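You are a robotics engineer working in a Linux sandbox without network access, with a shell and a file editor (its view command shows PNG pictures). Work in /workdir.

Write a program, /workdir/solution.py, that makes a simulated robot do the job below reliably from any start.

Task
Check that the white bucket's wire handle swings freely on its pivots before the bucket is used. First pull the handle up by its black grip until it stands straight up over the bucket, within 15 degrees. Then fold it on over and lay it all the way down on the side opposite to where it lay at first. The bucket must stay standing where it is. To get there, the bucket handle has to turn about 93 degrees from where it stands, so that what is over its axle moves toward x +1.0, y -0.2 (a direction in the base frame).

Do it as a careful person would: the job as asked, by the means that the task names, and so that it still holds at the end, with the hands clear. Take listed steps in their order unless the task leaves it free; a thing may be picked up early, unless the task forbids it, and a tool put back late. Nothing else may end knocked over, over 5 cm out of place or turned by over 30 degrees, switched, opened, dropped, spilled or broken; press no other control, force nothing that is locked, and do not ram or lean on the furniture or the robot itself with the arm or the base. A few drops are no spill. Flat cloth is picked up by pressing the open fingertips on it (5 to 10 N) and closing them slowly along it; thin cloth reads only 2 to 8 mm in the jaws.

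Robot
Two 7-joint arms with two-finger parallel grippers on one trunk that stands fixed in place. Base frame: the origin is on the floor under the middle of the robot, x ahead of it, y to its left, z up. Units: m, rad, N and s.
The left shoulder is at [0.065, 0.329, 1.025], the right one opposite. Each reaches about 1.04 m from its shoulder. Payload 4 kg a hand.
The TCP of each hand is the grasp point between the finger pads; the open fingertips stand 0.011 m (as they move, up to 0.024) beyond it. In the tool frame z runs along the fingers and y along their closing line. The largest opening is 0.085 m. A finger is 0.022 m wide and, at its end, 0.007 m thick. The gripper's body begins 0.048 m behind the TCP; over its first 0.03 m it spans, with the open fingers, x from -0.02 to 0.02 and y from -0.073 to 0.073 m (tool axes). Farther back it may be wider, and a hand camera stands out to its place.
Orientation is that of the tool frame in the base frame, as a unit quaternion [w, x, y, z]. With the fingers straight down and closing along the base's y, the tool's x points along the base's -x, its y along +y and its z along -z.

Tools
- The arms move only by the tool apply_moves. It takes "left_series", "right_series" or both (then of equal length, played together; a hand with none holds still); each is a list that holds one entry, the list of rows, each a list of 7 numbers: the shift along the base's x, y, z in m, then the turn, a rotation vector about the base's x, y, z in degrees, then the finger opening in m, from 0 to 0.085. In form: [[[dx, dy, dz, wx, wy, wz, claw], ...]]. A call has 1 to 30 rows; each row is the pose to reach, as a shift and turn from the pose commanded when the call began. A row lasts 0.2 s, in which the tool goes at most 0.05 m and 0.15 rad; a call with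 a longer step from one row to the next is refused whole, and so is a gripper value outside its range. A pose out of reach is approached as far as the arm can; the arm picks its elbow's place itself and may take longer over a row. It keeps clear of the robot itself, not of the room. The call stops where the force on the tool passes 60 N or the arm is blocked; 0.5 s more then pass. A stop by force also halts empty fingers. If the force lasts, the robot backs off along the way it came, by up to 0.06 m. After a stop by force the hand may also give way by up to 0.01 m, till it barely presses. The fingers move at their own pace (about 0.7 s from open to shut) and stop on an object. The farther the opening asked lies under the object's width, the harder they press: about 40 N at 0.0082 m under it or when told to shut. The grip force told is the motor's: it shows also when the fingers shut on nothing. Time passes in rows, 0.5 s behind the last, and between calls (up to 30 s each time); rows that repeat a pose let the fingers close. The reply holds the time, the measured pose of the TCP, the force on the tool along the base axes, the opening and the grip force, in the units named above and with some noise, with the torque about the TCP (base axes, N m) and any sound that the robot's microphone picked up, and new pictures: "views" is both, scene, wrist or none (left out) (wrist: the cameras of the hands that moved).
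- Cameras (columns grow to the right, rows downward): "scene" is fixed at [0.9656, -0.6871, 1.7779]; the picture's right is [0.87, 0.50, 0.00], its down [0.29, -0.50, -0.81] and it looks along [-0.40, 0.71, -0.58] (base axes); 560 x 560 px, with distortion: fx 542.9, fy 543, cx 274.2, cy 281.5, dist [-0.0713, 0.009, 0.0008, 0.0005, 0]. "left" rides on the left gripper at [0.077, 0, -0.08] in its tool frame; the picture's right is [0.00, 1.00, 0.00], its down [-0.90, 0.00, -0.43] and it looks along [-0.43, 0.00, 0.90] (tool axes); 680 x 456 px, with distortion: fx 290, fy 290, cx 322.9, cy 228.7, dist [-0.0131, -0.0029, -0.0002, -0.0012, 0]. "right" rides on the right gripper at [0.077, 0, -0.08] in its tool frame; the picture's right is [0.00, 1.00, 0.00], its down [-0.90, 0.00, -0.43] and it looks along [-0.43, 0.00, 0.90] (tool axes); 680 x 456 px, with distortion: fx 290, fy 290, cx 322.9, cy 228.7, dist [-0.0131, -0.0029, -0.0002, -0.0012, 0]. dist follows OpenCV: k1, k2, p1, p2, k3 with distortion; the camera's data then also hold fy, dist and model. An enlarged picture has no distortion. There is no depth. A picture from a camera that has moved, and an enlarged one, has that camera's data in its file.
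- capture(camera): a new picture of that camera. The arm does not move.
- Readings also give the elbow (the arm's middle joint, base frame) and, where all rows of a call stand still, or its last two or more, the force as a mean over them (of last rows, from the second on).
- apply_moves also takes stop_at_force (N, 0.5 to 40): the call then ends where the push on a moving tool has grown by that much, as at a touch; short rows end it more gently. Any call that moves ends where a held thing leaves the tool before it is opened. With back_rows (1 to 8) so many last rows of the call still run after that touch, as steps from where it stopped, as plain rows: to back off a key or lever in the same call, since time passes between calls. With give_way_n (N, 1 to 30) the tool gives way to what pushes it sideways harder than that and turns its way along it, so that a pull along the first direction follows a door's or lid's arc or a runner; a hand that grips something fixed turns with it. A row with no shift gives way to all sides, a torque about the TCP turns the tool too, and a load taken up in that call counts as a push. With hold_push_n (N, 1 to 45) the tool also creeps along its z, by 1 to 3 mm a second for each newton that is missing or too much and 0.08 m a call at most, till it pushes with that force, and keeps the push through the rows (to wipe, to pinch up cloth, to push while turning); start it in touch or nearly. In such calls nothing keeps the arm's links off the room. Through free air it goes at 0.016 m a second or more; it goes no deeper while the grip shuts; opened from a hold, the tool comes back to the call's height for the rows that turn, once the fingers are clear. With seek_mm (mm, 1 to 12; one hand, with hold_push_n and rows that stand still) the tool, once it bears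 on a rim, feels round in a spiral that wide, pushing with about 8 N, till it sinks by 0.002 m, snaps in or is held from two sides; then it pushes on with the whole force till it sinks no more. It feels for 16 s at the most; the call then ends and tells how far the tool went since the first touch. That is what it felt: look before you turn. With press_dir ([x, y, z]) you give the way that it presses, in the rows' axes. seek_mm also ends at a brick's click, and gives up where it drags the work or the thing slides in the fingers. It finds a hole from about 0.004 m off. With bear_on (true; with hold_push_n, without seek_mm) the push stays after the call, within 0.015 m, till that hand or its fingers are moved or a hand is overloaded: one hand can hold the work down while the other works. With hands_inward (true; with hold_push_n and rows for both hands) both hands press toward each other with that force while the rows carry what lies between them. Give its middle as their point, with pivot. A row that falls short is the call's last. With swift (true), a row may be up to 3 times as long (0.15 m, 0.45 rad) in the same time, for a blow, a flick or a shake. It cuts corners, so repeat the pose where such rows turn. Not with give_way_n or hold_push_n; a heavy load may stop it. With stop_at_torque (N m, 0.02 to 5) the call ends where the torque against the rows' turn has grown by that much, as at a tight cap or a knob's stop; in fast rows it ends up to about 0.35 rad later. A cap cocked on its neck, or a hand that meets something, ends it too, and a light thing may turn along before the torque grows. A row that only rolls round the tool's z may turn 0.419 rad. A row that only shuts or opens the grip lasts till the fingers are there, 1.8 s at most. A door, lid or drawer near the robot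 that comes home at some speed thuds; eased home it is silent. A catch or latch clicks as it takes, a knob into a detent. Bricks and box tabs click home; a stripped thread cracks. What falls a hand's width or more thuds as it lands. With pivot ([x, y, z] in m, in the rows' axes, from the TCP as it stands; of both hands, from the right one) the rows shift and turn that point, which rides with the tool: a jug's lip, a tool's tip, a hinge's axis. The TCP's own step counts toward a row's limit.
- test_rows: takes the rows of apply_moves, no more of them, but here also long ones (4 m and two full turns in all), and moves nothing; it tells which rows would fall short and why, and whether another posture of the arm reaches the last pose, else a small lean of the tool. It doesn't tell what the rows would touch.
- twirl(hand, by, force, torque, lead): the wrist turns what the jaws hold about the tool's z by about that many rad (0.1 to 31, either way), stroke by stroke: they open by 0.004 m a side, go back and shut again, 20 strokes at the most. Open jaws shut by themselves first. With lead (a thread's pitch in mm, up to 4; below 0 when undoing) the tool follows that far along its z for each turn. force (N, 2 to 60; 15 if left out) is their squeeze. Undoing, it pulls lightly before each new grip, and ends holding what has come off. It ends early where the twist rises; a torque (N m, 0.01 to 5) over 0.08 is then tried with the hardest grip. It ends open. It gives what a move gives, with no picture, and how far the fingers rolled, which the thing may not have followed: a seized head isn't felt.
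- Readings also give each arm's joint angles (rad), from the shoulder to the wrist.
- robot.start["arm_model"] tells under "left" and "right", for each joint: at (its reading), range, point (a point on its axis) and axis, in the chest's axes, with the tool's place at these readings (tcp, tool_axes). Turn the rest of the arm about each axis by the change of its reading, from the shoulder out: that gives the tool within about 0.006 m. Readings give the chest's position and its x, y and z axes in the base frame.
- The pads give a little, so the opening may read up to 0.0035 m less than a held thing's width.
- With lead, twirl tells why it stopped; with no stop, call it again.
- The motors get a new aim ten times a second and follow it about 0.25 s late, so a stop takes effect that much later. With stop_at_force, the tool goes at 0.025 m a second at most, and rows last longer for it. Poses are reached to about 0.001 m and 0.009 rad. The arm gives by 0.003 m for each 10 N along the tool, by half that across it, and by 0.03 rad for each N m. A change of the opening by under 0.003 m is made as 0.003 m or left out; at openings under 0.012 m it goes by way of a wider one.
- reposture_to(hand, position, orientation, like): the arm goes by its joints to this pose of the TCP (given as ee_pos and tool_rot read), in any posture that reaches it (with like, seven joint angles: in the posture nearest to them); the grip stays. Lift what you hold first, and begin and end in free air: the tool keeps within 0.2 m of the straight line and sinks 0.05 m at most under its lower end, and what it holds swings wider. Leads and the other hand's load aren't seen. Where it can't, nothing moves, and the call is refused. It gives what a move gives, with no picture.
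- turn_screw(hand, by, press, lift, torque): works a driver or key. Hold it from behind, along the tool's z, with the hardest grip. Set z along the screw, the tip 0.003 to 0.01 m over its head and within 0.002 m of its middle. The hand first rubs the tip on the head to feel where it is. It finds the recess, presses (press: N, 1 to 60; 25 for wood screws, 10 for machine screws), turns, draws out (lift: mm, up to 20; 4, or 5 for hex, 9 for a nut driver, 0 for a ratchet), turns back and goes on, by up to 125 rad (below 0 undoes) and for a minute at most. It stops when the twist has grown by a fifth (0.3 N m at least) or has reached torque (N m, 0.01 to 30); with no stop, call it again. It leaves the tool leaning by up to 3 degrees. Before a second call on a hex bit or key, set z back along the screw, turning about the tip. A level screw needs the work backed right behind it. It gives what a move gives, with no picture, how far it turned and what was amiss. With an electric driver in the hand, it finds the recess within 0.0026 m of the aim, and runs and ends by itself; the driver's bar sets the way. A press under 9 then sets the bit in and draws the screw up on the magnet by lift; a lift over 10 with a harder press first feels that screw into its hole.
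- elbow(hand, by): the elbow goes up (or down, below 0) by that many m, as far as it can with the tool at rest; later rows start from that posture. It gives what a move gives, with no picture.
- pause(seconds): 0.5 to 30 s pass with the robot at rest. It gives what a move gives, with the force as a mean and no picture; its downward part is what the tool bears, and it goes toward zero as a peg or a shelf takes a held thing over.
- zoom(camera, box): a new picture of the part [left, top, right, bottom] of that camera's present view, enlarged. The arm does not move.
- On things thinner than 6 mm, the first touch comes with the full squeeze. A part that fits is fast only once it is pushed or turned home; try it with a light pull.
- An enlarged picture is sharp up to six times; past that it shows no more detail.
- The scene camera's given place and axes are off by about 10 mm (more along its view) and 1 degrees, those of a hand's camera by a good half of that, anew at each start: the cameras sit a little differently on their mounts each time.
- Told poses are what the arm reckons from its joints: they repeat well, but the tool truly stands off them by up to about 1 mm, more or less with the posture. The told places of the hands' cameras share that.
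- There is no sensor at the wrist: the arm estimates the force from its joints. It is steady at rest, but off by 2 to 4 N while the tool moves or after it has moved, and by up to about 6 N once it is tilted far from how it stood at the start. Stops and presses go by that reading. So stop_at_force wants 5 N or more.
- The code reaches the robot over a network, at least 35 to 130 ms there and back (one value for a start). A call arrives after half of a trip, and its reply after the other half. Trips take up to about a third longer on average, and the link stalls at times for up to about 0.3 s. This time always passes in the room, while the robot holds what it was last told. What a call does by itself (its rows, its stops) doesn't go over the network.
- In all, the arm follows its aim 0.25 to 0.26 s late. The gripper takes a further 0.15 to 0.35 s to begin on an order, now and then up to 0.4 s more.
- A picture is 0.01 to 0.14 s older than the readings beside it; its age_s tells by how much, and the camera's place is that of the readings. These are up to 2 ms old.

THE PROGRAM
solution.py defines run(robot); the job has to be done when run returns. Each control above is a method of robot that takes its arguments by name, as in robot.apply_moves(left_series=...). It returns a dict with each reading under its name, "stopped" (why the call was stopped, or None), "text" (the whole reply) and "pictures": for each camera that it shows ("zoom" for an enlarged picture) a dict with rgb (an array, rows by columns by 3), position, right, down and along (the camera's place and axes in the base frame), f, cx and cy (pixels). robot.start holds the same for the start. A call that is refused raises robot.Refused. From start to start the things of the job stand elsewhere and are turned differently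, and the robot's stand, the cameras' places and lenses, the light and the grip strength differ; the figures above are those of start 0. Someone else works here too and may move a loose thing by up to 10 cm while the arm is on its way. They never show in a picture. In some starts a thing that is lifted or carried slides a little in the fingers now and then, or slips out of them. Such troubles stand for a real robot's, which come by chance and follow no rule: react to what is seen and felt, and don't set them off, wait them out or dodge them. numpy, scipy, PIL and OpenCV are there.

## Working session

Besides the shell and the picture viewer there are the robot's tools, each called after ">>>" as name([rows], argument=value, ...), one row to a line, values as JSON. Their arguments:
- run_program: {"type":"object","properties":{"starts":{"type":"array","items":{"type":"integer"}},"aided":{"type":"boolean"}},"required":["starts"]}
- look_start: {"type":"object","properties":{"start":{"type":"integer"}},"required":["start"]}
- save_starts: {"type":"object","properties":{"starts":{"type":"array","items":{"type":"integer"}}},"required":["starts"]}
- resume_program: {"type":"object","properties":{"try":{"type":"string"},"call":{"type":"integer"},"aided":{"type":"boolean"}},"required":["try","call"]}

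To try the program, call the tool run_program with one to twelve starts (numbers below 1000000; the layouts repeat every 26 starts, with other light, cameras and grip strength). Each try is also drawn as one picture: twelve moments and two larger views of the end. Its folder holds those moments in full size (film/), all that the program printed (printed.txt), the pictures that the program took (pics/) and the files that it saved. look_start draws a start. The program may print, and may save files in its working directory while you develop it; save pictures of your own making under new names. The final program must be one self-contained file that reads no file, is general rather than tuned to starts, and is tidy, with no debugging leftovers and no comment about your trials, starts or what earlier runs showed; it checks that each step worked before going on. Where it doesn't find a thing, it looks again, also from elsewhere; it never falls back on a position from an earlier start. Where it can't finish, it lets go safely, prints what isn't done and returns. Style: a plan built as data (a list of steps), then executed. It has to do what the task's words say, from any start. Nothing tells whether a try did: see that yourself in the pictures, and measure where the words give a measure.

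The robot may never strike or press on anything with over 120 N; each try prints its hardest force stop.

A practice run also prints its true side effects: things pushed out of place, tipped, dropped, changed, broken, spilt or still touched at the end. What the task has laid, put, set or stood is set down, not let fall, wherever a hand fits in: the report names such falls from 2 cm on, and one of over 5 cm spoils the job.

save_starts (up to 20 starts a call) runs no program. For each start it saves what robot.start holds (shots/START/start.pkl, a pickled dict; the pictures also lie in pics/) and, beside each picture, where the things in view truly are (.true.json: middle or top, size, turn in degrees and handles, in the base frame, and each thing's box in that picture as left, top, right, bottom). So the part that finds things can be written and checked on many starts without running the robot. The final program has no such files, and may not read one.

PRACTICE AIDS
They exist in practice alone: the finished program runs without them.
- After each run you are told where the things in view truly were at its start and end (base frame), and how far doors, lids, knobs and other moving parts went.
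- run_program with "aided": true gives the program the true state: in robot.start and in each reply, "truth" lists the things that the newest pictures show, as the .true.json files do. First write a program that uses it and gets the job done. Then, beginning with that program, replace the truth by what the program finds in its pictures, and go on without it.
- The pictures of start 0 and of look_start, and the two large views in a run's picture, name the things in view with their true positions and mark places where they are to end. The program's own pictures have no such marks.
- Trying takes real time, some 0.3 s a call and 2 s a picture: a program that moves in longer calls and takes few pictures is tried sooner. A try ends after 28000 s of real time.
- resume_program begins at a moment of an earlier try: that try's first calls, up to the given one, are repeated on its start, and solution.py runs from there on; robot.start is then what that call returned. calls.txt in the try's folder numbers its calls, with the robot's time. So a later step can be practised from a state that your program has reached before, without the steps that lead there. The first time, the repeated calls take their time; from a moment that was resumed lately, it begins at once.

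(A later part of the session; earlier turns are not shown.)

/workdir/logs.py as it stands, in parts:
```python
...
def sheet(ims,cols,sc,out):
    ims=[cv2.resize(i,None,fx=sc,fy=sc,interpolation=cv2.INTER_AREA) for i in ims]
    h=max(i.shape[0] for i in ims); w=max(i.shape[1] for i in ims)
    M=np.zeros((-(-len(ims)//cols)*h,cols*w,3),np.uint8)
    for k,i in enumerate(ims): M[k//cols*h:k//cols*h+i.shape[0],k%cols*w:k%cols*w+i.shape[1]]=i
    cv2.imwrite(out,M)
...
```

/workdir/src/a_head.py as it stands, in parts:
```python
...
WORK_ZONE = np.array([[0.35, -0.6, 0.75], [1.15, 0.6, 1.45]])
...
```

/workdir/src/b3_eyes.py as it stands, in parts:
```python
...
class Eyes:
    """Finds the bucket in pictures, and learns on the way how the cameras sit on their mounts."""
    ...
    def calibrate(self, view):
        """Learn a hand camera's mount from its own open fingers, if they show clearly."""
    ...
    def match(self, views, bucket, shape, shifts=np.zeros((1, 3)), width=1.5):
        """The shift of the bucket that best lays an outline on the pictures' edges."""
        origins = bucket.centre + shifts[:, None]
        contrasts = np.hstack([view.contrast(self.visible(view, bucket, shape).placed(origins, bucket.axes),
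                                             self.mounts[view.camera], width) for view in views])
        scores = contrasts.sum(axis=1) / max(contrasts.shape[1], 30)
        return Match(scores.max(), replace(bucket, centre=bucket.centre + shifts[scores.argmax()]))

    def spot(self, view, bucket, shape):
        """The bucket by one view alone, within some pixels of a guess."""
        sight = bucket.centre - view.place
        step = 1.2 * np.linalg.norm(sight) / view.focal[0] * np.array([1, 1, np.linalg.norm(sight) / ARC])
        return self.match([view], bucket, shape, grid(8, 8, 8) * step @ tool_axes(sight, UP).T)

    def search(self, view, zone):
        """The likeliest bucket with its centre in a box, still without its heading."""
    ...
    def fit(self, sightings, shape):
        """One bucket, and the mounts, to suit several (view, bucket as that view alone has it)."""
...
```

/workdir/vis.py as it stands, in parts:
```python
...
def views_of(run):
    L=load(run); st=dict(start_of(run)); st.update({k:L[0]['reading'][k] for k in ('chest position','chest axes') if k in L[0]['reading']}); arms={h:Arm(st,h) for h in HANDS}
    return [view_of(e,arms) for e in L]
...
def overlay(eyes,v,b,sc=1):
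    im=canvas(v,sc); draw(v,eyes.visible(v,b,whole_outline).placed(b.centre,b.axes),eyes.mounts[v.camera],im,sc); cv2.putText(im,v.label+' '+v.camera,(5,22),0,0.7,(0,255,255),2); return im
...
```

>>> run_program(starts=[5,6,8,9,11,16,21,22,24,25,12], aided=true)

```text
start 5: the program ran to its end; ended at 159 s after 60 calls; force stops 0; side effects: none; picture: runs/021_start5/film.png
truly, at the start (base frame, m): bucket handle middle [0.633, -0.065, 1.138], turned to 93.0 degrees (shut 93.0, open -93.0); bucket middle [0.763, -0.039, 1.032], turned -78.0 degrees
truly, at the end (base frame, m): bucket handle middle [0.894, -0.011, 1.138], turned to -93.0 degrees (shut 93.0, open -93.0); bucket middle [0.765, -0.042, 1.032], turned -76.0 degrees
truly, parts that move: bucket handle turns from 93 (shut) to -93 (open) degrees: 93 at the start, -93 to 93 on the way, -93 at the end; vibrating plate slides from -2 (shut) to 5 (open) mm: 0 at the start, 0 to 0 on the way, 0 at the end
FAULT survey off 50
survey   t29 err 1.1 0.7 0.4 h-0.1 a -3/-3.0 moved 0 0 0 tilt 0 0.85 0.85 0.85 0.80 0.81
Could not bring the hands up to the bucket: the bucket isn't where it was seen.
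survey   t72 err 1.2 0.9 0.3 h0.1 a -3/-3.0 moved 0 0 0 tilt 0 0.84 0.83 0.88 0.82 0.80 ['right', -15, 26, -1] ['left', 1, 55, 35]
approach t97 err 0.6 0.5 0.1 h0.1 a -3/-3.0 moved 0 0 0 tilt 0  ['right', 0, 26, -1] ['left', 1, 48, 22]
take_gri t107 err -0.1 0.5 0.1 h-0.2 a 42/42.0 moved 0 0 0 tilt 0 0.84 0.87
   pinch 90.0 0.0205 2.4
stand_up t118 err -0.4 0.2 0.1 h-0.2 a 91/89.9 moved -2 0 0 tilt 0 0.85 0.81
   pinch 158.0 0.0205 2.6
hand_ove t132 err -1.6 1.0 0.1 h-0.7 a 159/159.3 moved 4 0 0 tilt 0 0.67 0.95
hand_ove t139 err -0.3 0.6 0.1 h-1.5 a 152/151.8 moved 4 -2 0 tilt 0 0.80 0.82
lay_down t159 err 0.2 0.0 0.1 h0.1 a 183/183.0 moved 2 -3 0 tilt 0 0.81 0.77
The handle lies on the other side.

start 6: the program ran to its end; ended at 181 s after 76 calls; force stops 0; side effects: none; picture: runs/021_start6/film.png
truly, at the start (base frame, m): bucket handle middle [0.749, 0.256, 1.138], turned to 93.0 degrees (shut 93.0, open -93.0); bucket middle [0.776, 0.126, 1.032], turned -168.0 degrees
truly, at the end (base frame, m): bucket handle middle [0.804, -0.003, 1.138], turned to -93.0 degrees (shut 93.0, open -93.0); bucket middle [0.779, 0.127, 1.032], turned -169.0 degrees
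truly, parts that move: bucket handle turns from 93 (shut) to -93 (open) degrees: 93 at the start, -93 to 93 on the way, -93 at the end
FAULT approach off out 40
survey   t31 err -0.6 0.6 0.4 h-0.2 a -3/-3.0 moved 0 0 0 tilt 0 0.86 0.86 0.88 0.86 1.00
approach t58 err -0.5 0.2 -0.2 h-0.2 a -3/-3.0 moved 0 0 0 tilt 0  ['left', 15, 26, 1] ['right', -1, 48, 35]
Could not take the handle by its grip: the pictures don't show the bucket and its grip where they should be.
survey   t93 err -0.7 -0.2 0.8 h-0.1 a -3/-3.0 moved 0 0 0 tilt 0 0.89 0.06 0.88 0.06 0.87 0.88 0.81 0.80 0.95 ['left', 15, 26, 1] ['right', -1, 48, 35]
approach t119 err -0.5 0.0 -0.4 h-0.3 a -3/-3.0 moved 0 0 0 tilt 0  ['left', 15, 26, 1] ['right', -1, 48, 35]
take_gri t128 err -0.0 -0.1 -0.4 h-0.1 a 42/41.8 moved 0 0 0 tilt 0 0.90 0.95
   pinch 90.0 0.0203 4.2
stand_up t140 err -0.9 0.7 -0.4 h-0.1 a 89/90.0 moved -1 3 0 tilt 0 0.87 0.85
   STOP stopped in row 18 (left hand): the held thing left the tool; the comma
   pinch 158.0 0.0203 3.8
hand_ove t154 err 0.1 0.6 -0.4 h-0.8 a 158/158.5 moved 0 -2 0 tilt 0 0.81 0.96
hand_ove t160 err -0.8 0.8 -0.4 h-0.0 a 152/152.9 moved 3 0 0 tilt 0 0.87 0.95
lay_down t180 err -0.9 -0.3 -0.4 h0.5 a 183/183.0 moved 3 1 0 tilt 0 0.84 0.87
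The handle lies on the other side.

start 8: the program ran to its end; ended at 205 s after 59 calls; force stops 0; side effects: pail tipped; pail on the floor; pail was pushed out of place; picture: runs/021_start8/film.png
truly, at the start (base frame, m): bucket handle middle [0.619, -0.01, 1.138], turned to 93.0 degrees (shut 93.0, open -93.0); bucket middle [0.748, -0.04, 1.032], turned -103.0 degrees
truly, at the end (base frame, m): bucket middle [0.544, -0.078, 0.128], turned -121.0 degrees
truly, parts that move: bucket handle turns from 93 (shut) to -93 (open) degrees: 93 at the start, -91.4 to 93 on the way, -91.4 at the end; vibrating plate slides from -2 (shut) to 5 (open) mm: 0 at the start, 0 to 0 on the way, 0 at the end; vibration dial turns from 0 (shut) to 120 (open) degrees: 0 at the start, 0 to 0 on the way, 0 at the end
FAULT approach off in 30
survey   t35 err 1.2 1.8 -0.4 h-0.3 a -3/-3.0 moved 0 0 0 tilt 0 0.87 0.87 0.86 0.91 0.94
approach t67 err 3.8 -2.7 -2.8 h-0.1 a -3/-3.0 moved 0 0 0 tilt 0  ['left', 0, 26, 1] ['right', -1, 48, 22]
Could not take the handle by its grip: the pictures don't show the bucket and its grip where they should be.
Could not find the bucket and its grip: fewer than two cameras show the bucket.
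Could not find the bucket and its grip: fewer than two cameras show the bucket.
Could not find the bucket and its grip: fewer than two cameras show the bucket.
Could not find the bucket and its grip: fewer than two cameras show the bucket.
Could not find the bucket and its grip: fewer than two cameras show the bucket.
Not done: find the bucket and its grip; bring the hands up to the bucket; take the handle by its grip; stand the handle upright; fold the handle over; pass the handle to the other hand; lay the handle down on the other side.

start 9: the program ran to its end; ended at 192 s after 76 calls; force stops 0; side effects: none; picture: runs/021_start9/film.png
truly, at the start (base frame, m): bucket handle middle [0.609, 0.057, 1.138], turned to 93.0 degrees (shut 93.0, open -93.0); bucket middle [0.74, 0.038, 1.032], turned -98.0 degrees
truly, at the end (base frame, m): bucket handle middle [0.839, 0.026, 1.138], turned to -93.0 degrees (shut 93.0, open -93.0); bucket middle [0.707, 0.04, 1.032], turned -96.0 degrees; vibrating plate middle [0.97, -0.31, 0.989], slid to 0.0 (shut -0.002, open 0.005); vibrator switch middle [0.875, -0.32, 0.929], turned to -0.0 degrees (shut 0.0, open 50.0)
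truly, parts that move: bucket handle turns from 93 (shut) to -93 (open) degrees: 93 at the start, -93 to 93 on the way, -93 at the end; vibrating plate slides from -2 (shut) to 5 (open) mm: 0 at the start, 0 to 0 on the way, 0 at the end; vibrator switch turns from 0 (shut) to 50 (open) degrees: -0 at the start, -0 to -0 on the way, -0 at the end; vibration dial turns from 0 (shut) to 120 (open) degrees: 0 at the start, 0 to 0 on the way, 0 at the end
FAULT slip 60
survey   t32 err -0.5 2.8 1.1 h0.3 a -3/-3.0 moved 0 0 0 tilt 0 0.93 0.93 0.89 0.90 0.97
approach t61 err -0.2 1.1 0.1 h0.0 a -3/-3.0 moved 0 0 0 tilt 0  ['left', 15, 26, 1] ['right', -1, 55, 35]
take_gri t70 err 0.2 0.7 0.1 h-0.4 a 42/41.4 moved 0 0 0 tilt 0 0.89 0.95
   pinch 60 0.0204 3.4
Could not take the handle by its grip: the grip isn't in the fingers.
survey   t107 err 2.0 0.9 -1.3 h-0.4 a -3/-3.0 moved -32 1 0 tilt 0 0.93 0.93 0.86 0.90 0.99 ['left', 15, 26, 1] ['right', -1, 55, 35]
approach t133 err -0.3 0.4 0.2 h-0.5 a -3/-3.0 moved -32 1 0 tilt 0  ['left', 15, 26, 1] ['right', -1, 55, 35]
take_gri t143 err -0.2 0.3 0.2 h-0.7 a 42/41.7 moved -32 1 0 tilt 0 0.88 0.99
   pinch 90.0 0.0204 4.0
stand_up t153 err -1.0 0.8 0.2 h-0.7 a 90/89.6 moved -33 0 0 tilt 0 0.90 0.62
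   pinch 158.0 0.0204 4.2
hand_ove t166 err -0.9 0.1 0.2 h-0.6 a 159/158.5 moved -30 0 0 tilt 0 0.79 0.96
hand_ove t172 err -0.1 0.5 0.2 h-0.4 a 150/150.6 moved -31 1 0 tilt 0 0.88 0.91
lay_down t191 err -0.1 0.3 0.2 h1.0 a 183/183.0 moved -33 2 0 tilt 0 0.88 0.74
The handle lies on the other side.

start 11: the program ran to its end; ended at 189 s after 71 calls; force stops 0; side effects: none; picture: runs/021_start11/film.png
truly, at the start (base frame, m): bucket handle middle [0.567, 0.146, 1.138], turned to 93.0 degrees (shut 93.0, open -93.0); bucket middle [0.699, 0.137, 1.032], turned -94.0 degrees
truly, at the end (base frame, m): bucket handle middle [0.828, 0.127, 1.138], turned to -93.0 degrees (shut 93.0, open -93.0); bucket middle [0.696, 0.14, 1.032], turned -95.0 degrees
truly, parts that move: bucket handle turns from 93 (shut) to -93 (open) degrees: 93 at the start, -93 to 93 on the way, -93 at the end; vibrating plate slides from -2 (shut) to 5 (open) mm: 0 at the start, 0 to 0 on the way, 0 at the end; large candle wick turns from -85 (shut) to 68 (open) degrees: 0 at the start, 0 to 0 on the way, 0 at the end
FAULT slip 90
survey   t30 err 0.8 0.8 1.3 h-0.1 a -3/-3.0 moved 0 0 0 tilt 0 0.93 0.93 0.87 0.84 0.88
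approach t64 err 0.7 -0.7 0.6 h-0.4 a -3/-3.0 moved 0 0 0 tilt 0  ['left', 15, 26, 1] ['right', -1, 55, 35]
take_gri t74 err 0.7 -0.5 0.6 h-0.1 a 42/41.8 moved 0 0 0 tilt 0 0.93 0.92
   pinch 90 0.0205 4.3
Could not take the handle by its grip: the grip isn't in the fingers.
survey   t115 err 4.7 0.3 0.6 h-0.5 a 90/89.9 moved -3 0 0 tilt 0 0.90 0.89 0.86 0.87 0.89 ['left', 15, 26, 1] ['right', -1, 55, 35]
approach t142 err 0.4 -0.9 0.8 h0.9 a 90/89.9 moved -3 0 0 tilt 0  ['left', 0, 26, 1] ['right', -1, 48, 22]
   pinch 90.0 0.0205 2.9
stand_up t148 err -0.7 -1.4 0.8 h0.9 a 90/89.7 moved -3 0 0 tilt 0 0.92 0.62
   pinch 158.0 0.0205 2.7
hand_ove t162 err 1.2 -0.4 0.8 h0.4 a 160/159.0 moved 0 0 0 tilt 0 0.92 0.93
hand_ove t169 err 1.7 -0.6 0.8 h0.6 a 152/151.7 moved -1 1 0 tilt 0 0.89 0.95
lay_down t188 err 1.1 -1.3 0.8 h0.2 a 183/183.0 moved -3 3 0 tilt 0 0.77 0.85
The handle lies on the other side.

start 16: the program ran to its end; ended at 131 s after 41 calls; force stops 0; side effects: none; picture: runs/021_start16/film.png
truly, at the start (base frame, m): bucket handle middle [0.713, -0.191, 1.138], turned to 93.0 degrees (shut 93.0, open -93.0); bucket middle [0.758, -0.066, 1.032], turned -20.0 degrees
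truly, at the end (base frame, m): bucket handle middle [0.802, 0.058, 1.138], turned to -93.0 degrees (shut 93.0, open -93.0); bucket middle [0.757, -0.067, 1.032], turned -20.0 degrees
truly, parts that move: bucket handle turns from 93 (shut) to -93 (open) degrees: 93 at the start, -93 to 93 on the way, -93 at the end; vibration dial turns from 0 (shut) to 120 (open) degrees: 0 at the start, 0 to 0 on the way, 0 at the end; vibrating plate slides from -2 (shut) to 5 (open) mm: 0 at the start, 0 to 0 on the way, 0 at the end
FAULT slip 120
survey   t37 err -0.0 1.4 0.3 h0.3 a -3/-3.0 moved 0 0 0 tilt 0 0.79 0.79 0.87 0.84 0.93
approach t68 err -0.5 -0.2 0.3 h0.4 a -3/-3.0 moved 0 0 0 tilt 0  ['right', -15, 26, -1] ['left', 1, 48, 35]
take_gri t78 err -0.3 -0.3 0.3 h0.3 a 42/42.3 moved 0 0 0 tilt 0 0.89 0.89
   pinch 90.0 0.0205 2.2
stand_up t88 err -0.8 -0.0 0.3 h0.3 a 90/89.9 moved -1 -3 0 tilt 0 0.86 0.74
   pinch 120 0.0205 3.3
Could not stand the handle upright: the grip isn't in the fingers.
survey   t127 err 0.3 1.2 0.8 h0.1 a 183/183.0 moved -1 -1 0 tilt 0 0.82 0.81 0.84 0.82 0.96 ['right', -15, 26, -1] ['left', 1, 48, 35]
The handle lies on the other side.

start 21: the program ran to its end; ended at 136 s after 70 calls; force stops 0; side effects: none; picture: runs/021_start21/film.png
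truly, at the start (base frame, m): bucket handle middle [0.721, -0.179, 1.138], turned to 93.0 degrees (shut 93.0, open -93.0); bucket middle [0.744, -0.048, 1.032], turned -10.0 degrees
truly, at the end (base frame, m): bucket handle middle [0.764, 0.082, 1.138], turned to -93.0 degrees (shut 93.0, open -93.0); bucket middle [0.744, -0.049, 1.032], turned -9.0 degrees
truly, parts that move: bucket handle turns from 93 (shut) to -93 (open) degrees: 93 at the start, -93 to 93 on the way, -93 at the end; vibrating plate slides from -2 (shut) to 5 (open) mm: 0 at the start, 0 to 0 on the way, 0 at the end
FAULT no helper
survey   t35 err -0.7 0.7 0.3 h0.3 a -3/-3.0 moved 0 0 0 tilt 0 0.88 0.89 0.85 0.88 0.98
approach t61 err -1.7 -0.7 0.5 h0.3 a -3/-3.0 moved 0 0 0 tilt 0  ['right', -15, 26, -1] ['left', 1, 48, 35]
take_gri t70 err -1.6 -0.9 0.5 h0.2 a 42/42.3 moved 0 0 0 tilt 0 0.92 0.84
   pinch 90.0 0.0203 3.3
stand_up t81 err -2.3 -0.8 0.5 h0.2 a 90/90.4 moved -1 -3 0 tilt 0 0.92 0.70
   pinch 158.0 0.0203 3.1
hand_ove t94 err -2.2 -0.1 0.5 h0.6 a 159/159.0 moved 0 3 0 tilt 0 0.77 0.93
hand_ove t100 err -1.8 -0.2 0.5 h0.6 a 159/159.1 moved 0 3 0 tilt 0 0.76 0.95
hand_ove t104 err -1.9 -0.3 0.5 h0.6 a 159/159.1 moved 0 3 0 tilt 0 0.76 0.95
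hand_ove t110 err -1.9 -0.1 0.5 h0.6 a 159/159.1 moved 0 3 0 tilt 0 0.79 0.95
hand_ove t114 err -2.0 -0.1 0.5 h0.6 a 159/159.1 moved 0 3 0 tilt 0 0.77 0.94
hand_ove t121 err -1.9 0.0 0.5 h0.6 a 159/159.1 moved 0 3 0 tilt 0 0.82 0.95
The other hand could not take over (the wire didn't rise with the finger); the handle is let go as low as the rim allows.
lay_down t135 err -2.3 -0.5 0.5 h0.7 a 182/183.0 moved 0 -1 0 tilt 0 0.86 0.95
The handle lies on the other side.

start 22: the program ran to its end; ended at 209 s after 81 calls; force stops 0; side effects: none; picture: runs/021_start22/film.png
truly, at the start (base frame, m): bucket handle middle [0.58, 0.05, 1.138], turned to 93.0 degrees (shut 93.0, open -93.0); bucket middle [0.712, 0.033, 1.032], turned -97.0 degrees
truly, at the end (base frame, m): bucket handle middle [0.823, 0.08, 1.138], turned to -93.0 degrees (shut 93.0, open -93.0); bucket middle [0.695, 0.045, 1.032], turned -75.0 degrees
truly, parts that move: bucket handle turns from 93 (shut) to -93 (open) degrees: 93 at the start, -93 to 93 on the way, -93 at the end
FAULT fail upright
survey   t32 err 0.2 1.3 0.9 h-0.1 a -3/-3.0 moved 0 0 0 tilt 0 0.83 0.82 0.83 0.82 1.00
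approach t62 err 0.8 0.6 1.3 h-0.3 a -3/-3.0 moved 0 0 0 tilt 0  ['left', 15, 26, 1] ['right', -1, 55, 35]
take_gri t72 err 0.9 0.7 1.3 h-0.0 a 42/41.5 moved 0 0 0 tilt 0 0.89 1.00
   pinch 90.0 0.0204 4.5
stand_up t83 err 1.4 0.9 1.3 h-0.0 a 91/88.7 moved -1 -1 0 tilt 0 0.81 0.73
Could not stand the handle upright: (injected).
   pinch 42.0 0.0204 4.7
survey   t122 err 1.0 1.0 0.7 h0.2 a -3/-3.0 moved -17 19 0 tilt 0 0.51 0.80 0.79 0.79 0.99 ['left', 15, 26, 1] ['right', -1, 55, 35]
approach t149 err 1.4 -1.3 1.1 h0.2 a -3/-3.0 moved -17 19 0 tilt 0  ['right', 0, 26, -1] ['left', 1, 48, 22]
take_gri t159 err 1.4 -1.4 1.1 h0.0 a 42/42.1 moved -17 19 0 tilt 0 0.83 0.92
   pinch 90.0 0.0204 5.1
stand_up t170 err 0.3 -1.2 1.1 h0.0 a 93/90.2 moved -17 19 0 tilt 0 0.80 0.76
   pinch 158.0 0.0199 4.8
hand_ove t184 err 0.5 -1.0 1.1 h0.1 a 159/158.6 moved -13 20 0 tilt 0 0.70 0.95
hand_ove t190 err 1.0 -0.0 1.1 h-1.7 a 154/153.5 moved -15 14 0 tilt 0 0.75 0.83
lay_down t209 err 1.2 -0.8 1.1 h-0.6 a 182/183.0 moved -17 12 0 tilt 0 0.77 0.87
The handle lies on the other side.

start 24: the program ran to its end; ended at 215 s after 85 calls; force stops 0; side effects: none; picture: runs/021_start24/film.png
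truly, at the start (base frame, m): bucket handle middle [0.72, 0.135, 1.138], turned to 93.0 degrees (shut 93.0, open -93.0); bucket middle [0.758, 0.008, 1.032], turned -163.0 degrees
truly, at the end (base frame, m): bucket handle middle [0.795, -0.106, 1.138], turned to -93.0 degrees (shut 93.0, open -93.0); bucket middle [0.76, 0.022, 1.032], turned -165.0 degrees
truly, parts that move: bucket handle turns from 93 (shut) to -93 (open) degrees: 93 at the start, -93 to 93 on the way, -93 at the end; vibrator switch turns from 0 (shut) to 50 (open) degrees: -0 at the start, -0 to -0 on the way, -0 at the end; vibrating plate slides from -2 (shut) to 5 (open) mm: 0 at the start, 0 to 0 on the way, 0 at the end; vibration dial turns from 0 (shut) to 120 (open) degrees: 0 at the start, 0 to 0 on the way, 0 at the end; finishing drawer slides from 0 (shut) to 360 (open) mm: 0 at the start, 0 to 0 on the way, 0 at the end
FAULT fail folded
survey   t28 err -0.3 0.9 0.4 h-0.3 a -3/-3.0 moved 0 0 0 tilt 0 0.82 0.81 0.84 0.80 0.96
approach t58 err -1.1 0.1 -0.5 h-0.6 a -3/-3.0 moved 0 0 0 tilt 0  ['left', 15, 26, 1] ['right', -1, 48, 35]
take_gri t67 err -0.5 0.9 -0.5 h-0.5 a 42/41.6 moved 0 0 0 tilt 0 0.79 0.91
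   pinch 90.0 0.0204 2.8
stand_up t78 err -0.7 0.7 -0.5 h-0.5 a 91/89.5 moved -1 3 0 tilt 0 0.78 0.71
   pinch 158.0 0.0204 3.3
Could not fold the handle over: (injected).
   pinch 42.0 0.0204 2.9
survey   t133 err -0.3 0.9 0.9 h-0.1 a -3/-3.0 moved -1 11 0 tilt 0 0.84 0.84 0.80 0.84 0.95 ['left', 15, 26, 1] ['right', -1, 48, 35]
approach t154 err -1.2 0.3 -0.4 h-0.5 a -3/-3.0 moved -1 11 0 tilt 0  ['left', 15, 26, 1] ['right', -1, 48, 35]
take_gri t164 err -0.8 0.6 -0.4 h-0.8 a 42/41.9 moved -1 11 0 tilt 0 0.80 0.94
   pinch 90.0 0.0204 5.4
stand_up t175 err -0.6 0.6 -0.4 h-0.8 a 90/89.1 moved -2 13 0 tilt 0 0.78 0.72
   pinch 158.0 0.02 5.0
hand_ove t189 err -0.3 1.4 -0.4 h-0.4 a 158/158.6 moved -1 11 0 tilt 0 0.80 0.94
hand_ove t196 err -0.4 0.7 -0.4 h1.1 a 152/152.3 moved 2 14 0 tilt 0 0.83 0.94
lay_down t215 err -0.1 0.9 -0.4 h-0.8 a 182/183.0 moved 2 14 0 tilt 0 0.80 0.88
The handle lies on the other side.

start 25: the program ran to its end; ended at 136 s after 53 calls; force stops 0; side effects: none; picture: runs/021_start25/film.png
truly, at the start (base frame, m): bucket handle middle [0.65, 0.042, 1.138], turned to 93.0 degrees (shut 93.0, open -93.0); bucket middle [0.778, 0.007, 1.032], turned -105.0 degrees
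truly, at the end (base frame, m): bucket handle middle [0.905, -0.029, 1.138], turned to -93.0 degrees (shut 93.0, open -93.0); bucket middle [0.778, 0.009, 1.032], turned -107.0 degrees
truly, parts that move: bucket handle turns from 93 (shut) to -93 (open) degrees: 93 at the start, -93 to 93 on the way, -93 at the end; vibrating plate slides from -2 (shut) to 5 (open) mm: 0 at the start, 0 to 0 on the way, 0 at the end
FAULT fail handed over
survey   t30 err 0.1 1.0 0.4 h-0.2 a -3/-3.0 moved 0 0 0 tilt 0 0.77 0.77 0.91 0.88 0.98
approach t60 err 0.3 0.1 -0.2 h-0.3 a -3/-3.0 moved 0 0 0 tilt 0  ['left', 0, 26, 1] ['right', -1, 48, 22]
take_gri t70 err 0.5 0.3 -0.2 h0.1 a 42/41.6 moved 0 0 0 tilt 0 0.92 0.77
   pinch 90.0 0.0203 3.7
stand_up t81 err 0.6 -0.3 -0.2 h0.1 a 91/89.9 moved -3 1 0 tilt 0 0.93 0.69
   STOP stopped in row 19 (left hand): the held thing left the tool; the comma
   pinch 158.0 0.0203 3.5
hand_ove t95 err 0.9 -0.1 -0.2 h0.3 a 160/159.0 moved 1 0 0 tilt 0 0.84 0.78
hand_ove t101 err -0.4 -1.4 -0.2 h1.3 a 152/152.2 moved 1 2 0 tilt 0 0.91 0.81
Could not pass the handle to the other hand: (injected).
survey   t131 err 2.1 1.3 0.7 h-0.2 a 183/183.0 moved 0 2 0 tilt 0 0.91 0.91 0.71 0.88 0.97 ['left', 0, 26, 1] ['right', -1, 48, 22]
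The handle lies on the other side.

start 12: the program ran to its end; ended at 185 s after 76 calls; force stops 0; side effects: none; picture: runs/021_start12/film.png
truly, at the start (base frame, m): bucket handle middle [0.694, 0.024, 1.138], turned to 93.0 degrees (shut 93.0, open -93.0); bucket middle [0.72, -0.106, 1.032], turned -169.0 degrees
truly, at the end (base frame, m): bucket handle middle [0.748, -0.23, 1.138], turned to -93.0 degrees (shut 93.0, open -93.0); bucket middle [0.724, -0.099, 1.032], turned -169.0 degrees
truly, parts that move: bucket handle turns from 93 (shut) to -93 (open) degrees: 93 at the start, -93 to 93 on the way, -93 at the end; vibrating plate slides from -2 (shut) to 5 (open) mm: 0 at the start, 0 to 0 on the way, 0 at the end; vibrator switch turns from 0 (shut) to 50 (open) degrees: -0 at the start, -0 to -0 on the way, -0 at the end; vibration dial turns from 0 (shut) to 120 (open) degrees: 0 at the start, 0 to 0 on the way, 0 at the end
FAULT approach off side 60
survey   t34 err -0.9 1.6 0.2 h-0.4 a -3/-3.0 moved 0 0 0 tilt 0 0.89 0.89 0.89 0.84 0.74
approach t62 err -1.4 1.1 0.5 h-0.6 a -3/-3.0 moved 0 0 0 tilt 0  ['left', 15, 26, 1] ['right', -1, 55, 22]
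Could not take the handle by its grip: the pictures don't show the bucket and its grip where they should be.
survey   t98 err -0.2 1.3 1.3 h-0.1 a -3/-3.0 moved -1 0 0 tilt 0 0.26 0.17 0.25 0.17 0.90 0.90 0.84 0.87 0.74 ['left', 15, 26, 1] ['right', -1, 55, 22]
approach t124 err -0.9 1.0 0.9 h-0.2 a -3/-3.0 moved -1 0 0 tilt 0  ['left', 15, 26, 1] ['right', -1, 55, 22]
take_gri t134 err -1.5 0.3 0.9 h-0.9 a 42/41.4 moved 0 0 0 tilt 0 0.81 0.97
   pinch 90.0 0.0204 5.4
stand_up t145 err -1.0 -0.4 0.9 h-0.9 a 90/89.1 moved -1 3 0 tilt 0 0.84 0.67
   STOP stopped in row 16 (left hand): the held thing left the tool; the comma
   pinch 158.0 0.0201 4.2
hand_ove t160 err -2.0 0.7 0.9 h-0.6 a 158/158.5 moved 0 2 0 tilt 0 0.73 0.95
hand_ove t166 err -2.3 0.8 0.9 h0.2 a 149/149.1 moved 2 3 0 tilt 0 0.82 0.98
lay_down t184 err -1.2 1.0 0.9 h0.6 a 183/183.0 moved 4 7 0 tilt 0 0.82 0.76
The handle lies on the other side.
```

View /workdir/runs/021_start8/film.png

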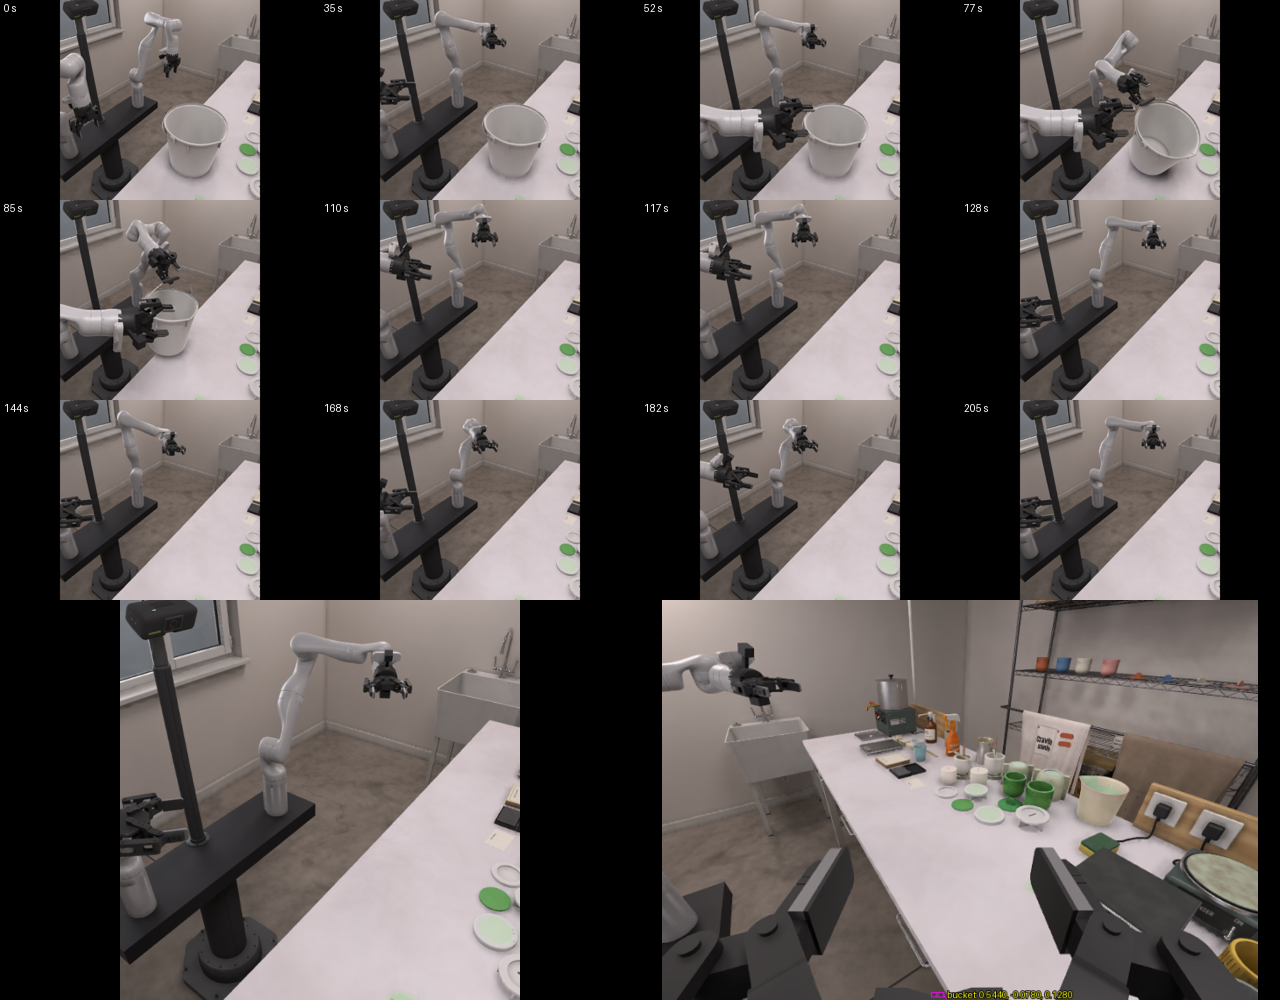

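```bash
cd /workdir && cut -c1-170 runs/021_start8/calls.txt | head -45; ls runs/021_start8 runs/021_start8/pics; cat vis.py ov2.py logs.py mont.py
```

```text
1 1.8 s apply_moves
2 1.9 s capture
3 4.0 s apply_moves
4 4.1 s capture
5 4.5 s capture
6 21.4 s reposture_to
7 35.3 s reposture_to
8 35.5 s capture
9 39.1 s capture
10 39.8 s capture
11 52.1 s reposture_to
12 63.0 s reposture_to
13 63.1 s capture
14 63.3 s capture
15 65.3 s apply_moves
16 65.4 s capture
17 67.1 s apply_moves
18 67.2 s capture
19 74.2 s apply_moves
20 77.0 s apply_moves
21 77.2 s capture
22 77.3 s capture
23 77.5 s capture
24 77.8 s capture
25 77.9 s capture
26 78.1 s capture
27 79.5 s apply_moves
28 82.3 s apply_moves
29 84.6 s apply_moves
30 84.7 s capture
31 100.3 s reposture_to
32 110.3 s reposture_to
33 110.5 s capture
34 114.4 s capture
35 116.7 s capture
36 116.9 s capture
37 124.3 s reposture_to
38 127.8 s reposture_to
39 128.0 s capture
40 132.2 s capture
41 134.6 s capture
42 134.8 s capture
43 144.4 s reposture_to
44 150.1 s reposture_to
45 150.3 s capture
runs/021_start8:
calls.txt
film
film.png
log.pkl
mounts.pkl
pics
printed.txt
solution.py
start.pkl

runs/021_start8/pics:
000_left.json
000_left.png
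000_right.json
000_right.png
000_scene.json
000_scene.png
002_left.json
002_left.png
004_right.json
004_right.png
005_scene.json
005_scene.png
010_scene.json
010_scene.png
011_left.json
011_left.png
012_right.json
012_right.png
017_left.json
017_left.png
018_right.json
018_right.png
020_left.json
020_left.png
022_left.json
022_left.png
026_scene.json
026_scene.png
027_left.json
027_left.png
028_right.json
028_right.png
029_scene.json
029_scene.png
030_left.json
030_left.png
031_right.json
031_right.png
036_scene.json
036_scene.png
041_scene.json
041_scene.png
042_left.json
042_left.png
043_right.json
043_right.png
045_scene.json
045_scene.png
049_scene.json
049_scene.png
050_left.json
050_left.png
051_right.json
051_right.png
052_scene.json
052_scene.png
056_scene.json
056_scene.png
057_left.json
057_left.png
058_right.json
058_right.png
059_scene.json
059_scene.png
063_scene.json
063_scene.png
064_left.json
064_left.png
065_right.json
065_right.png
066_scene.json
066_scene.png
070_scene.json
070_scene.png
071_left.json
071_left.png
072_right.json
072_right.png
from logs import *
import os,time,sys,json
exec(''.join(open(f'src/{n}.py').read() for n in ('a_head','b_see','b2_model','b3_eyes','c_plan')))
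np.set_printoptions(precision=2,suppress=True,linewidth=200)
def start_of(run):
    n=int(run.split('start')[-1]); return pickle.load(open(f'shots/{n%26}/start.pkl','rb'))
def view_of(e,arms):
    rd=e['reading']; bl=[]
    for h in HANDS:
        w,x,y,z=rd[h+'_tool_rot']; tool=Pose(np.array(rd[h+'_ee_pos']),Rotation.from_quat([x,y,z,w]).as_matrix(),min(OPEN,rd[h+'_gripper_width']))
        bl.append(arms[h].blockers(np.array(rd[h+'_joint angles']),tool,h==e['camera']))
    v=View(e['camera'],e['pic'],np.concatenate(bl)); v.label=e['label']; v.truth=Bucket(e['centre'],e['heading'],e['angle']); return v
def views_of(run):
    L=load(run); st=dict(start_of(run)); st.update({k:L[0]['reading'][k] for k in ('chest position','chest axes') if k in L[0]['reading']}); arms={h:Arm(st,h) for h in HANDS}
    return [view_of(e,arms) for e in L]
def draw(v,O,m,im,sc,col=(0,0,255)):
    at,n=v.across(O,m)
    for a,b,s in zip(at,n,O.signed):
        if not v.shows(a): continue
        p=(a+.5)*sc-.5
        cv2.circle(im,tuple(np.round(p).astype(int)),1,col,-1)
        if s: cv2.line(im,tuple(np.round(p+b*4).astype(int)),tuple(np.round(p+b*9).astype(int)),(0,200,0),1)
def canvas(v,sc): return cv2.cvtColor(cv2.resize(v.grey,None,fx=sc,fy=sc,interpolation=cv2.INTER_CUBIC).clip(0,255).astype(np.uint8),cv2.COLOR_GRAY2BGR)
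def overlay(eyes,v,b,sc=1):
    im=canvas(v,sc); draw(v,eyes.visible(v,b,whole_outline).placed(b.centre,b.axes),eyes.mounts[v.camera],im,sc); cv2.putText(im,v.label+' '+v.camera,(5,22),0,0.7,(0,255,255),2); return im
def refit(r):
    """replay survey+approach on a dev log"""
    V=views_of(r); eyes=Eyes()
    if os.path.exists(r+'/fit2.pkl'):
        ce,h,eyes.mounts=pickle.load(open(r+'/fit2.pkl','rb')); return V,eyes,Bucket(ce,h)
    for v in V:
        if v.label in('learn_mounts','raised'): eyes.calibrate(v)
    look=[v for v in V if v.label in('survey','look')][-3:]
    b=eyes.fit([(v,eyes.search(v,WORK_ZONE).bucket) for v in look],rough_outline); b=replace(b,heading=V[0].truth.heading); b=eyes.fit([(v,b) for v in look],whole_outline)
    for v in V:
        if v.label in('approach','parked','waiting') and v.camera!='scene':
            b=eyes.fit([(u,b) for u in look]+[(v,eyes.spot(v,b,whole_outline).bucket)],whole_outline); look.append(v)
    pickle.dump((b.centre,b.heading,eyes.mounts),open(r+'/fit2.pkl','wb')); return V,eyes,b
exec(open('vis.py').read())
V,eyes,b=refit('runs/'+sys.argv[1]); vs=[v for v in V if v.label in sys.argv[2].split(',')]; ims=[]
for i in range(0,len(vs),3):
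    g=vs[i:i+3]; m=eyes.track(g,replace(b,angle=g[0].truth.angle))
    for v in g:
        ims.append(overlay(eyes,v,m.bucket,1))
        print(v.camera,round(g[0].truth.angle,1),[(int(a),len(eyes.visible(v,replace(m.bucket,angle=a),grip_outline).points),float(round(eyes.find_grip([v],[replace(m.bucket,angle=a)]).score,2))) for a in round(g[0].truth.angle)+np.arange(-6,7,2)])
sheet(ims,3,1,'pics/ov.png')
import pickle,cv2,numpy as np,glob
def load(run):
    L=pickle.load(open(run+'/log.pkl','rb'))
    for e in L: e['pic']['rgb']=cv2.imdecode(e['pic']['rgb'],1)
    return L
def sheet(ims,cols,sc,out):
    ims=[cv2.resize(i,None,fx=sc,fy=sc,interpolation=cv2.INTER_AREA) for i in ims]
    h=max(i.shape[0] for i in ims); w=max(i.shape[1] for i in ims)
    M=np.zeros((-(-len(ims)//cols)*h,cols*w,3),np.uint8)
    for k,i in enumerate(ims): M[k//cols*h:k//cols*h+i.shape[0],k%cols*w:k%cols*w+i.shape[1]]=i
    cv2.imwrite(out,M)
def bgr(e,text=None):
    im=e['pic']['rgb'][:,:,::-1].copy(); cv2.putText(im,text or e['label']+' '+e['camera'],(5,22),0,0.7,(0,255,255),2); return im
import sys,cv2,numpy as np
out=sys.argv[1]; cols=int(sys.argv[2]); sc=float(sys.argv[3])
ims=[]
for f in sys.argv[4:]:
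    im=cv2.imread(f); im=cv2.resize(im,None,fx=sc,fy=sc,interpolation=cv2.INTER_AREA)
    cv2.putText(im,f[-40:],(3,12),0,0.4,(0,255,255),1); ims.append(im)
h=max(i.shape[0] for i in ims); w=max(i.shape[1] for i in ims)
rows=(len(ims)+cols-1)//cols
M=np.zeros((rows*h,cols*w,3),np.uint8)
for k,i in enumerate(ims): M[k//cols*h:k//cols*h+i.shape[0],k%cols*w:k%cols*w+i.shape[1]]=i
cv2.imwrite(out,M)
```

```bash
cd /workdir && cat > rep.py <<'EOF'
exec(open('vis.py').read())
r='runs/'+sys.argv[1]
V=views_of(r); eyes=Eyes(); T=V[0].truth
def err(b): return np.r_[1000*(b.centre-T.centre),(b.heading-T.heading+180)%360-180]
for v in V[:2]:
    eyes.calibrate(v); print(v.camera, v.camera in eyes.finger_views, eyes.mounts[v.camera]*1000)
look=[v for v in V if v.label=='survey'][1:4]
b=eyes.fit([(v,eyes.search(v,WORK_ZONE).bucket) for v in look],rough_outline); print(err(b)); b=replace(b,heading=T.heading); b=eyes.fit([(v,b) for v in look],whole_outline); print(err(b))
ap=[v for v in V if v.label=='approach'][:4]
for g in (ap[:2],ap[2:3],ap[3:]):
    sp=[(v,eyes.spot(v,b,whole_outline)) for v in g]
    print('  spot',[(v.camera,round(m.score,2),err(m.bucket)) for v,m in sp])
    b=eyes.fit([(u,b) for u in look]+[(v,m.bucket) for v,m in sp],whole_outline); look+=g; print(err(b),[round(eyes.match([v],b,whole_outline,width=2).score,2) for v in look]); print('    ',{k:m*1000 for k,m in eyes.mounts.items()})
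sheet([overlay(eyes,v,b,1) for v in look],3,1,'pics/ov.png')
EOF
python rep.py 021_start8
```

```text
left True [ -5.27  -5.32 -14.    -4.53  -1.52   1.62]
right True [ 1.59  0.79 -4.56  0.19 -0.23  1.83]
[  -1.93    0.09    0.23 -161.32]
[ 1.23  2.03 -0.52 -0.32]
  spot [('left', np.float32(0.89), array([ 4.25, -4.63, -3.76, -0.32])), ('right', np.float32(0.94), array([-3.77, -2.81,  2.16, -0.32]))]
[ 2.79 -1.33 -0.57 -0.16] [np.float32(0.93), np.float32(0.88), np.float32(0.94), np.float32(0.9), np.float32(0.86)]
     {'scene': array([-14.86,  -0.62, -13.04,  -9.36,  -0.94,  -5.37]), 'left': array([ -5.14,  -5.18, -14.28,  -2.88,  -1.89,   2.71]), 'right': array([ 0.05,  1.06, -4.79,  2.71, 11.28, -1.31])}
  spot [('left', np.float32(0.89), array([ 3.58, -3.18, -2.73, -0.16]))]
[ 3.4  -2.36 -2.08 -0.07] [np.float32(0.93), np.float32(0.89), np.float32(0.95), np.float32(0.88), np.float32(0.59), np.float32(0.9)]
     {'scene': array([-15.11,   0.99, -13.29,  -9.89,  -0.95,  -6.46]), 'left': array([ -5.23,  -5.31, -14.2 ,  -4.07,  -1.28,   2.4 ]), 'right': array([-0.53,  0.79, -4.72, -0.33, 15.14, -3.49])}
  spot [('left', np.float32(0.86), array([ 3.4 , -2.36, -2.08, -0.07]))]
[ 3.79 -2.74 -2.76 -0.13] [np.float32(0.93), np.float32(0.88), np.float32(0.94), np.float32(0.89), np.float32(0.39), np.float32(0.89), np.float32(0.85)]
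     {'scene': array([-14.89,   2.16, -13.25,  -9.38,  -0.95,  -5.4 ]), 'left': array([ -5.13,  -5.35, -14.13,  -4.52,  -1.66,   3.16]), 'right': array([-0.69,  0.71, -4.66, -1.36, 16.16, -4.08])}
```

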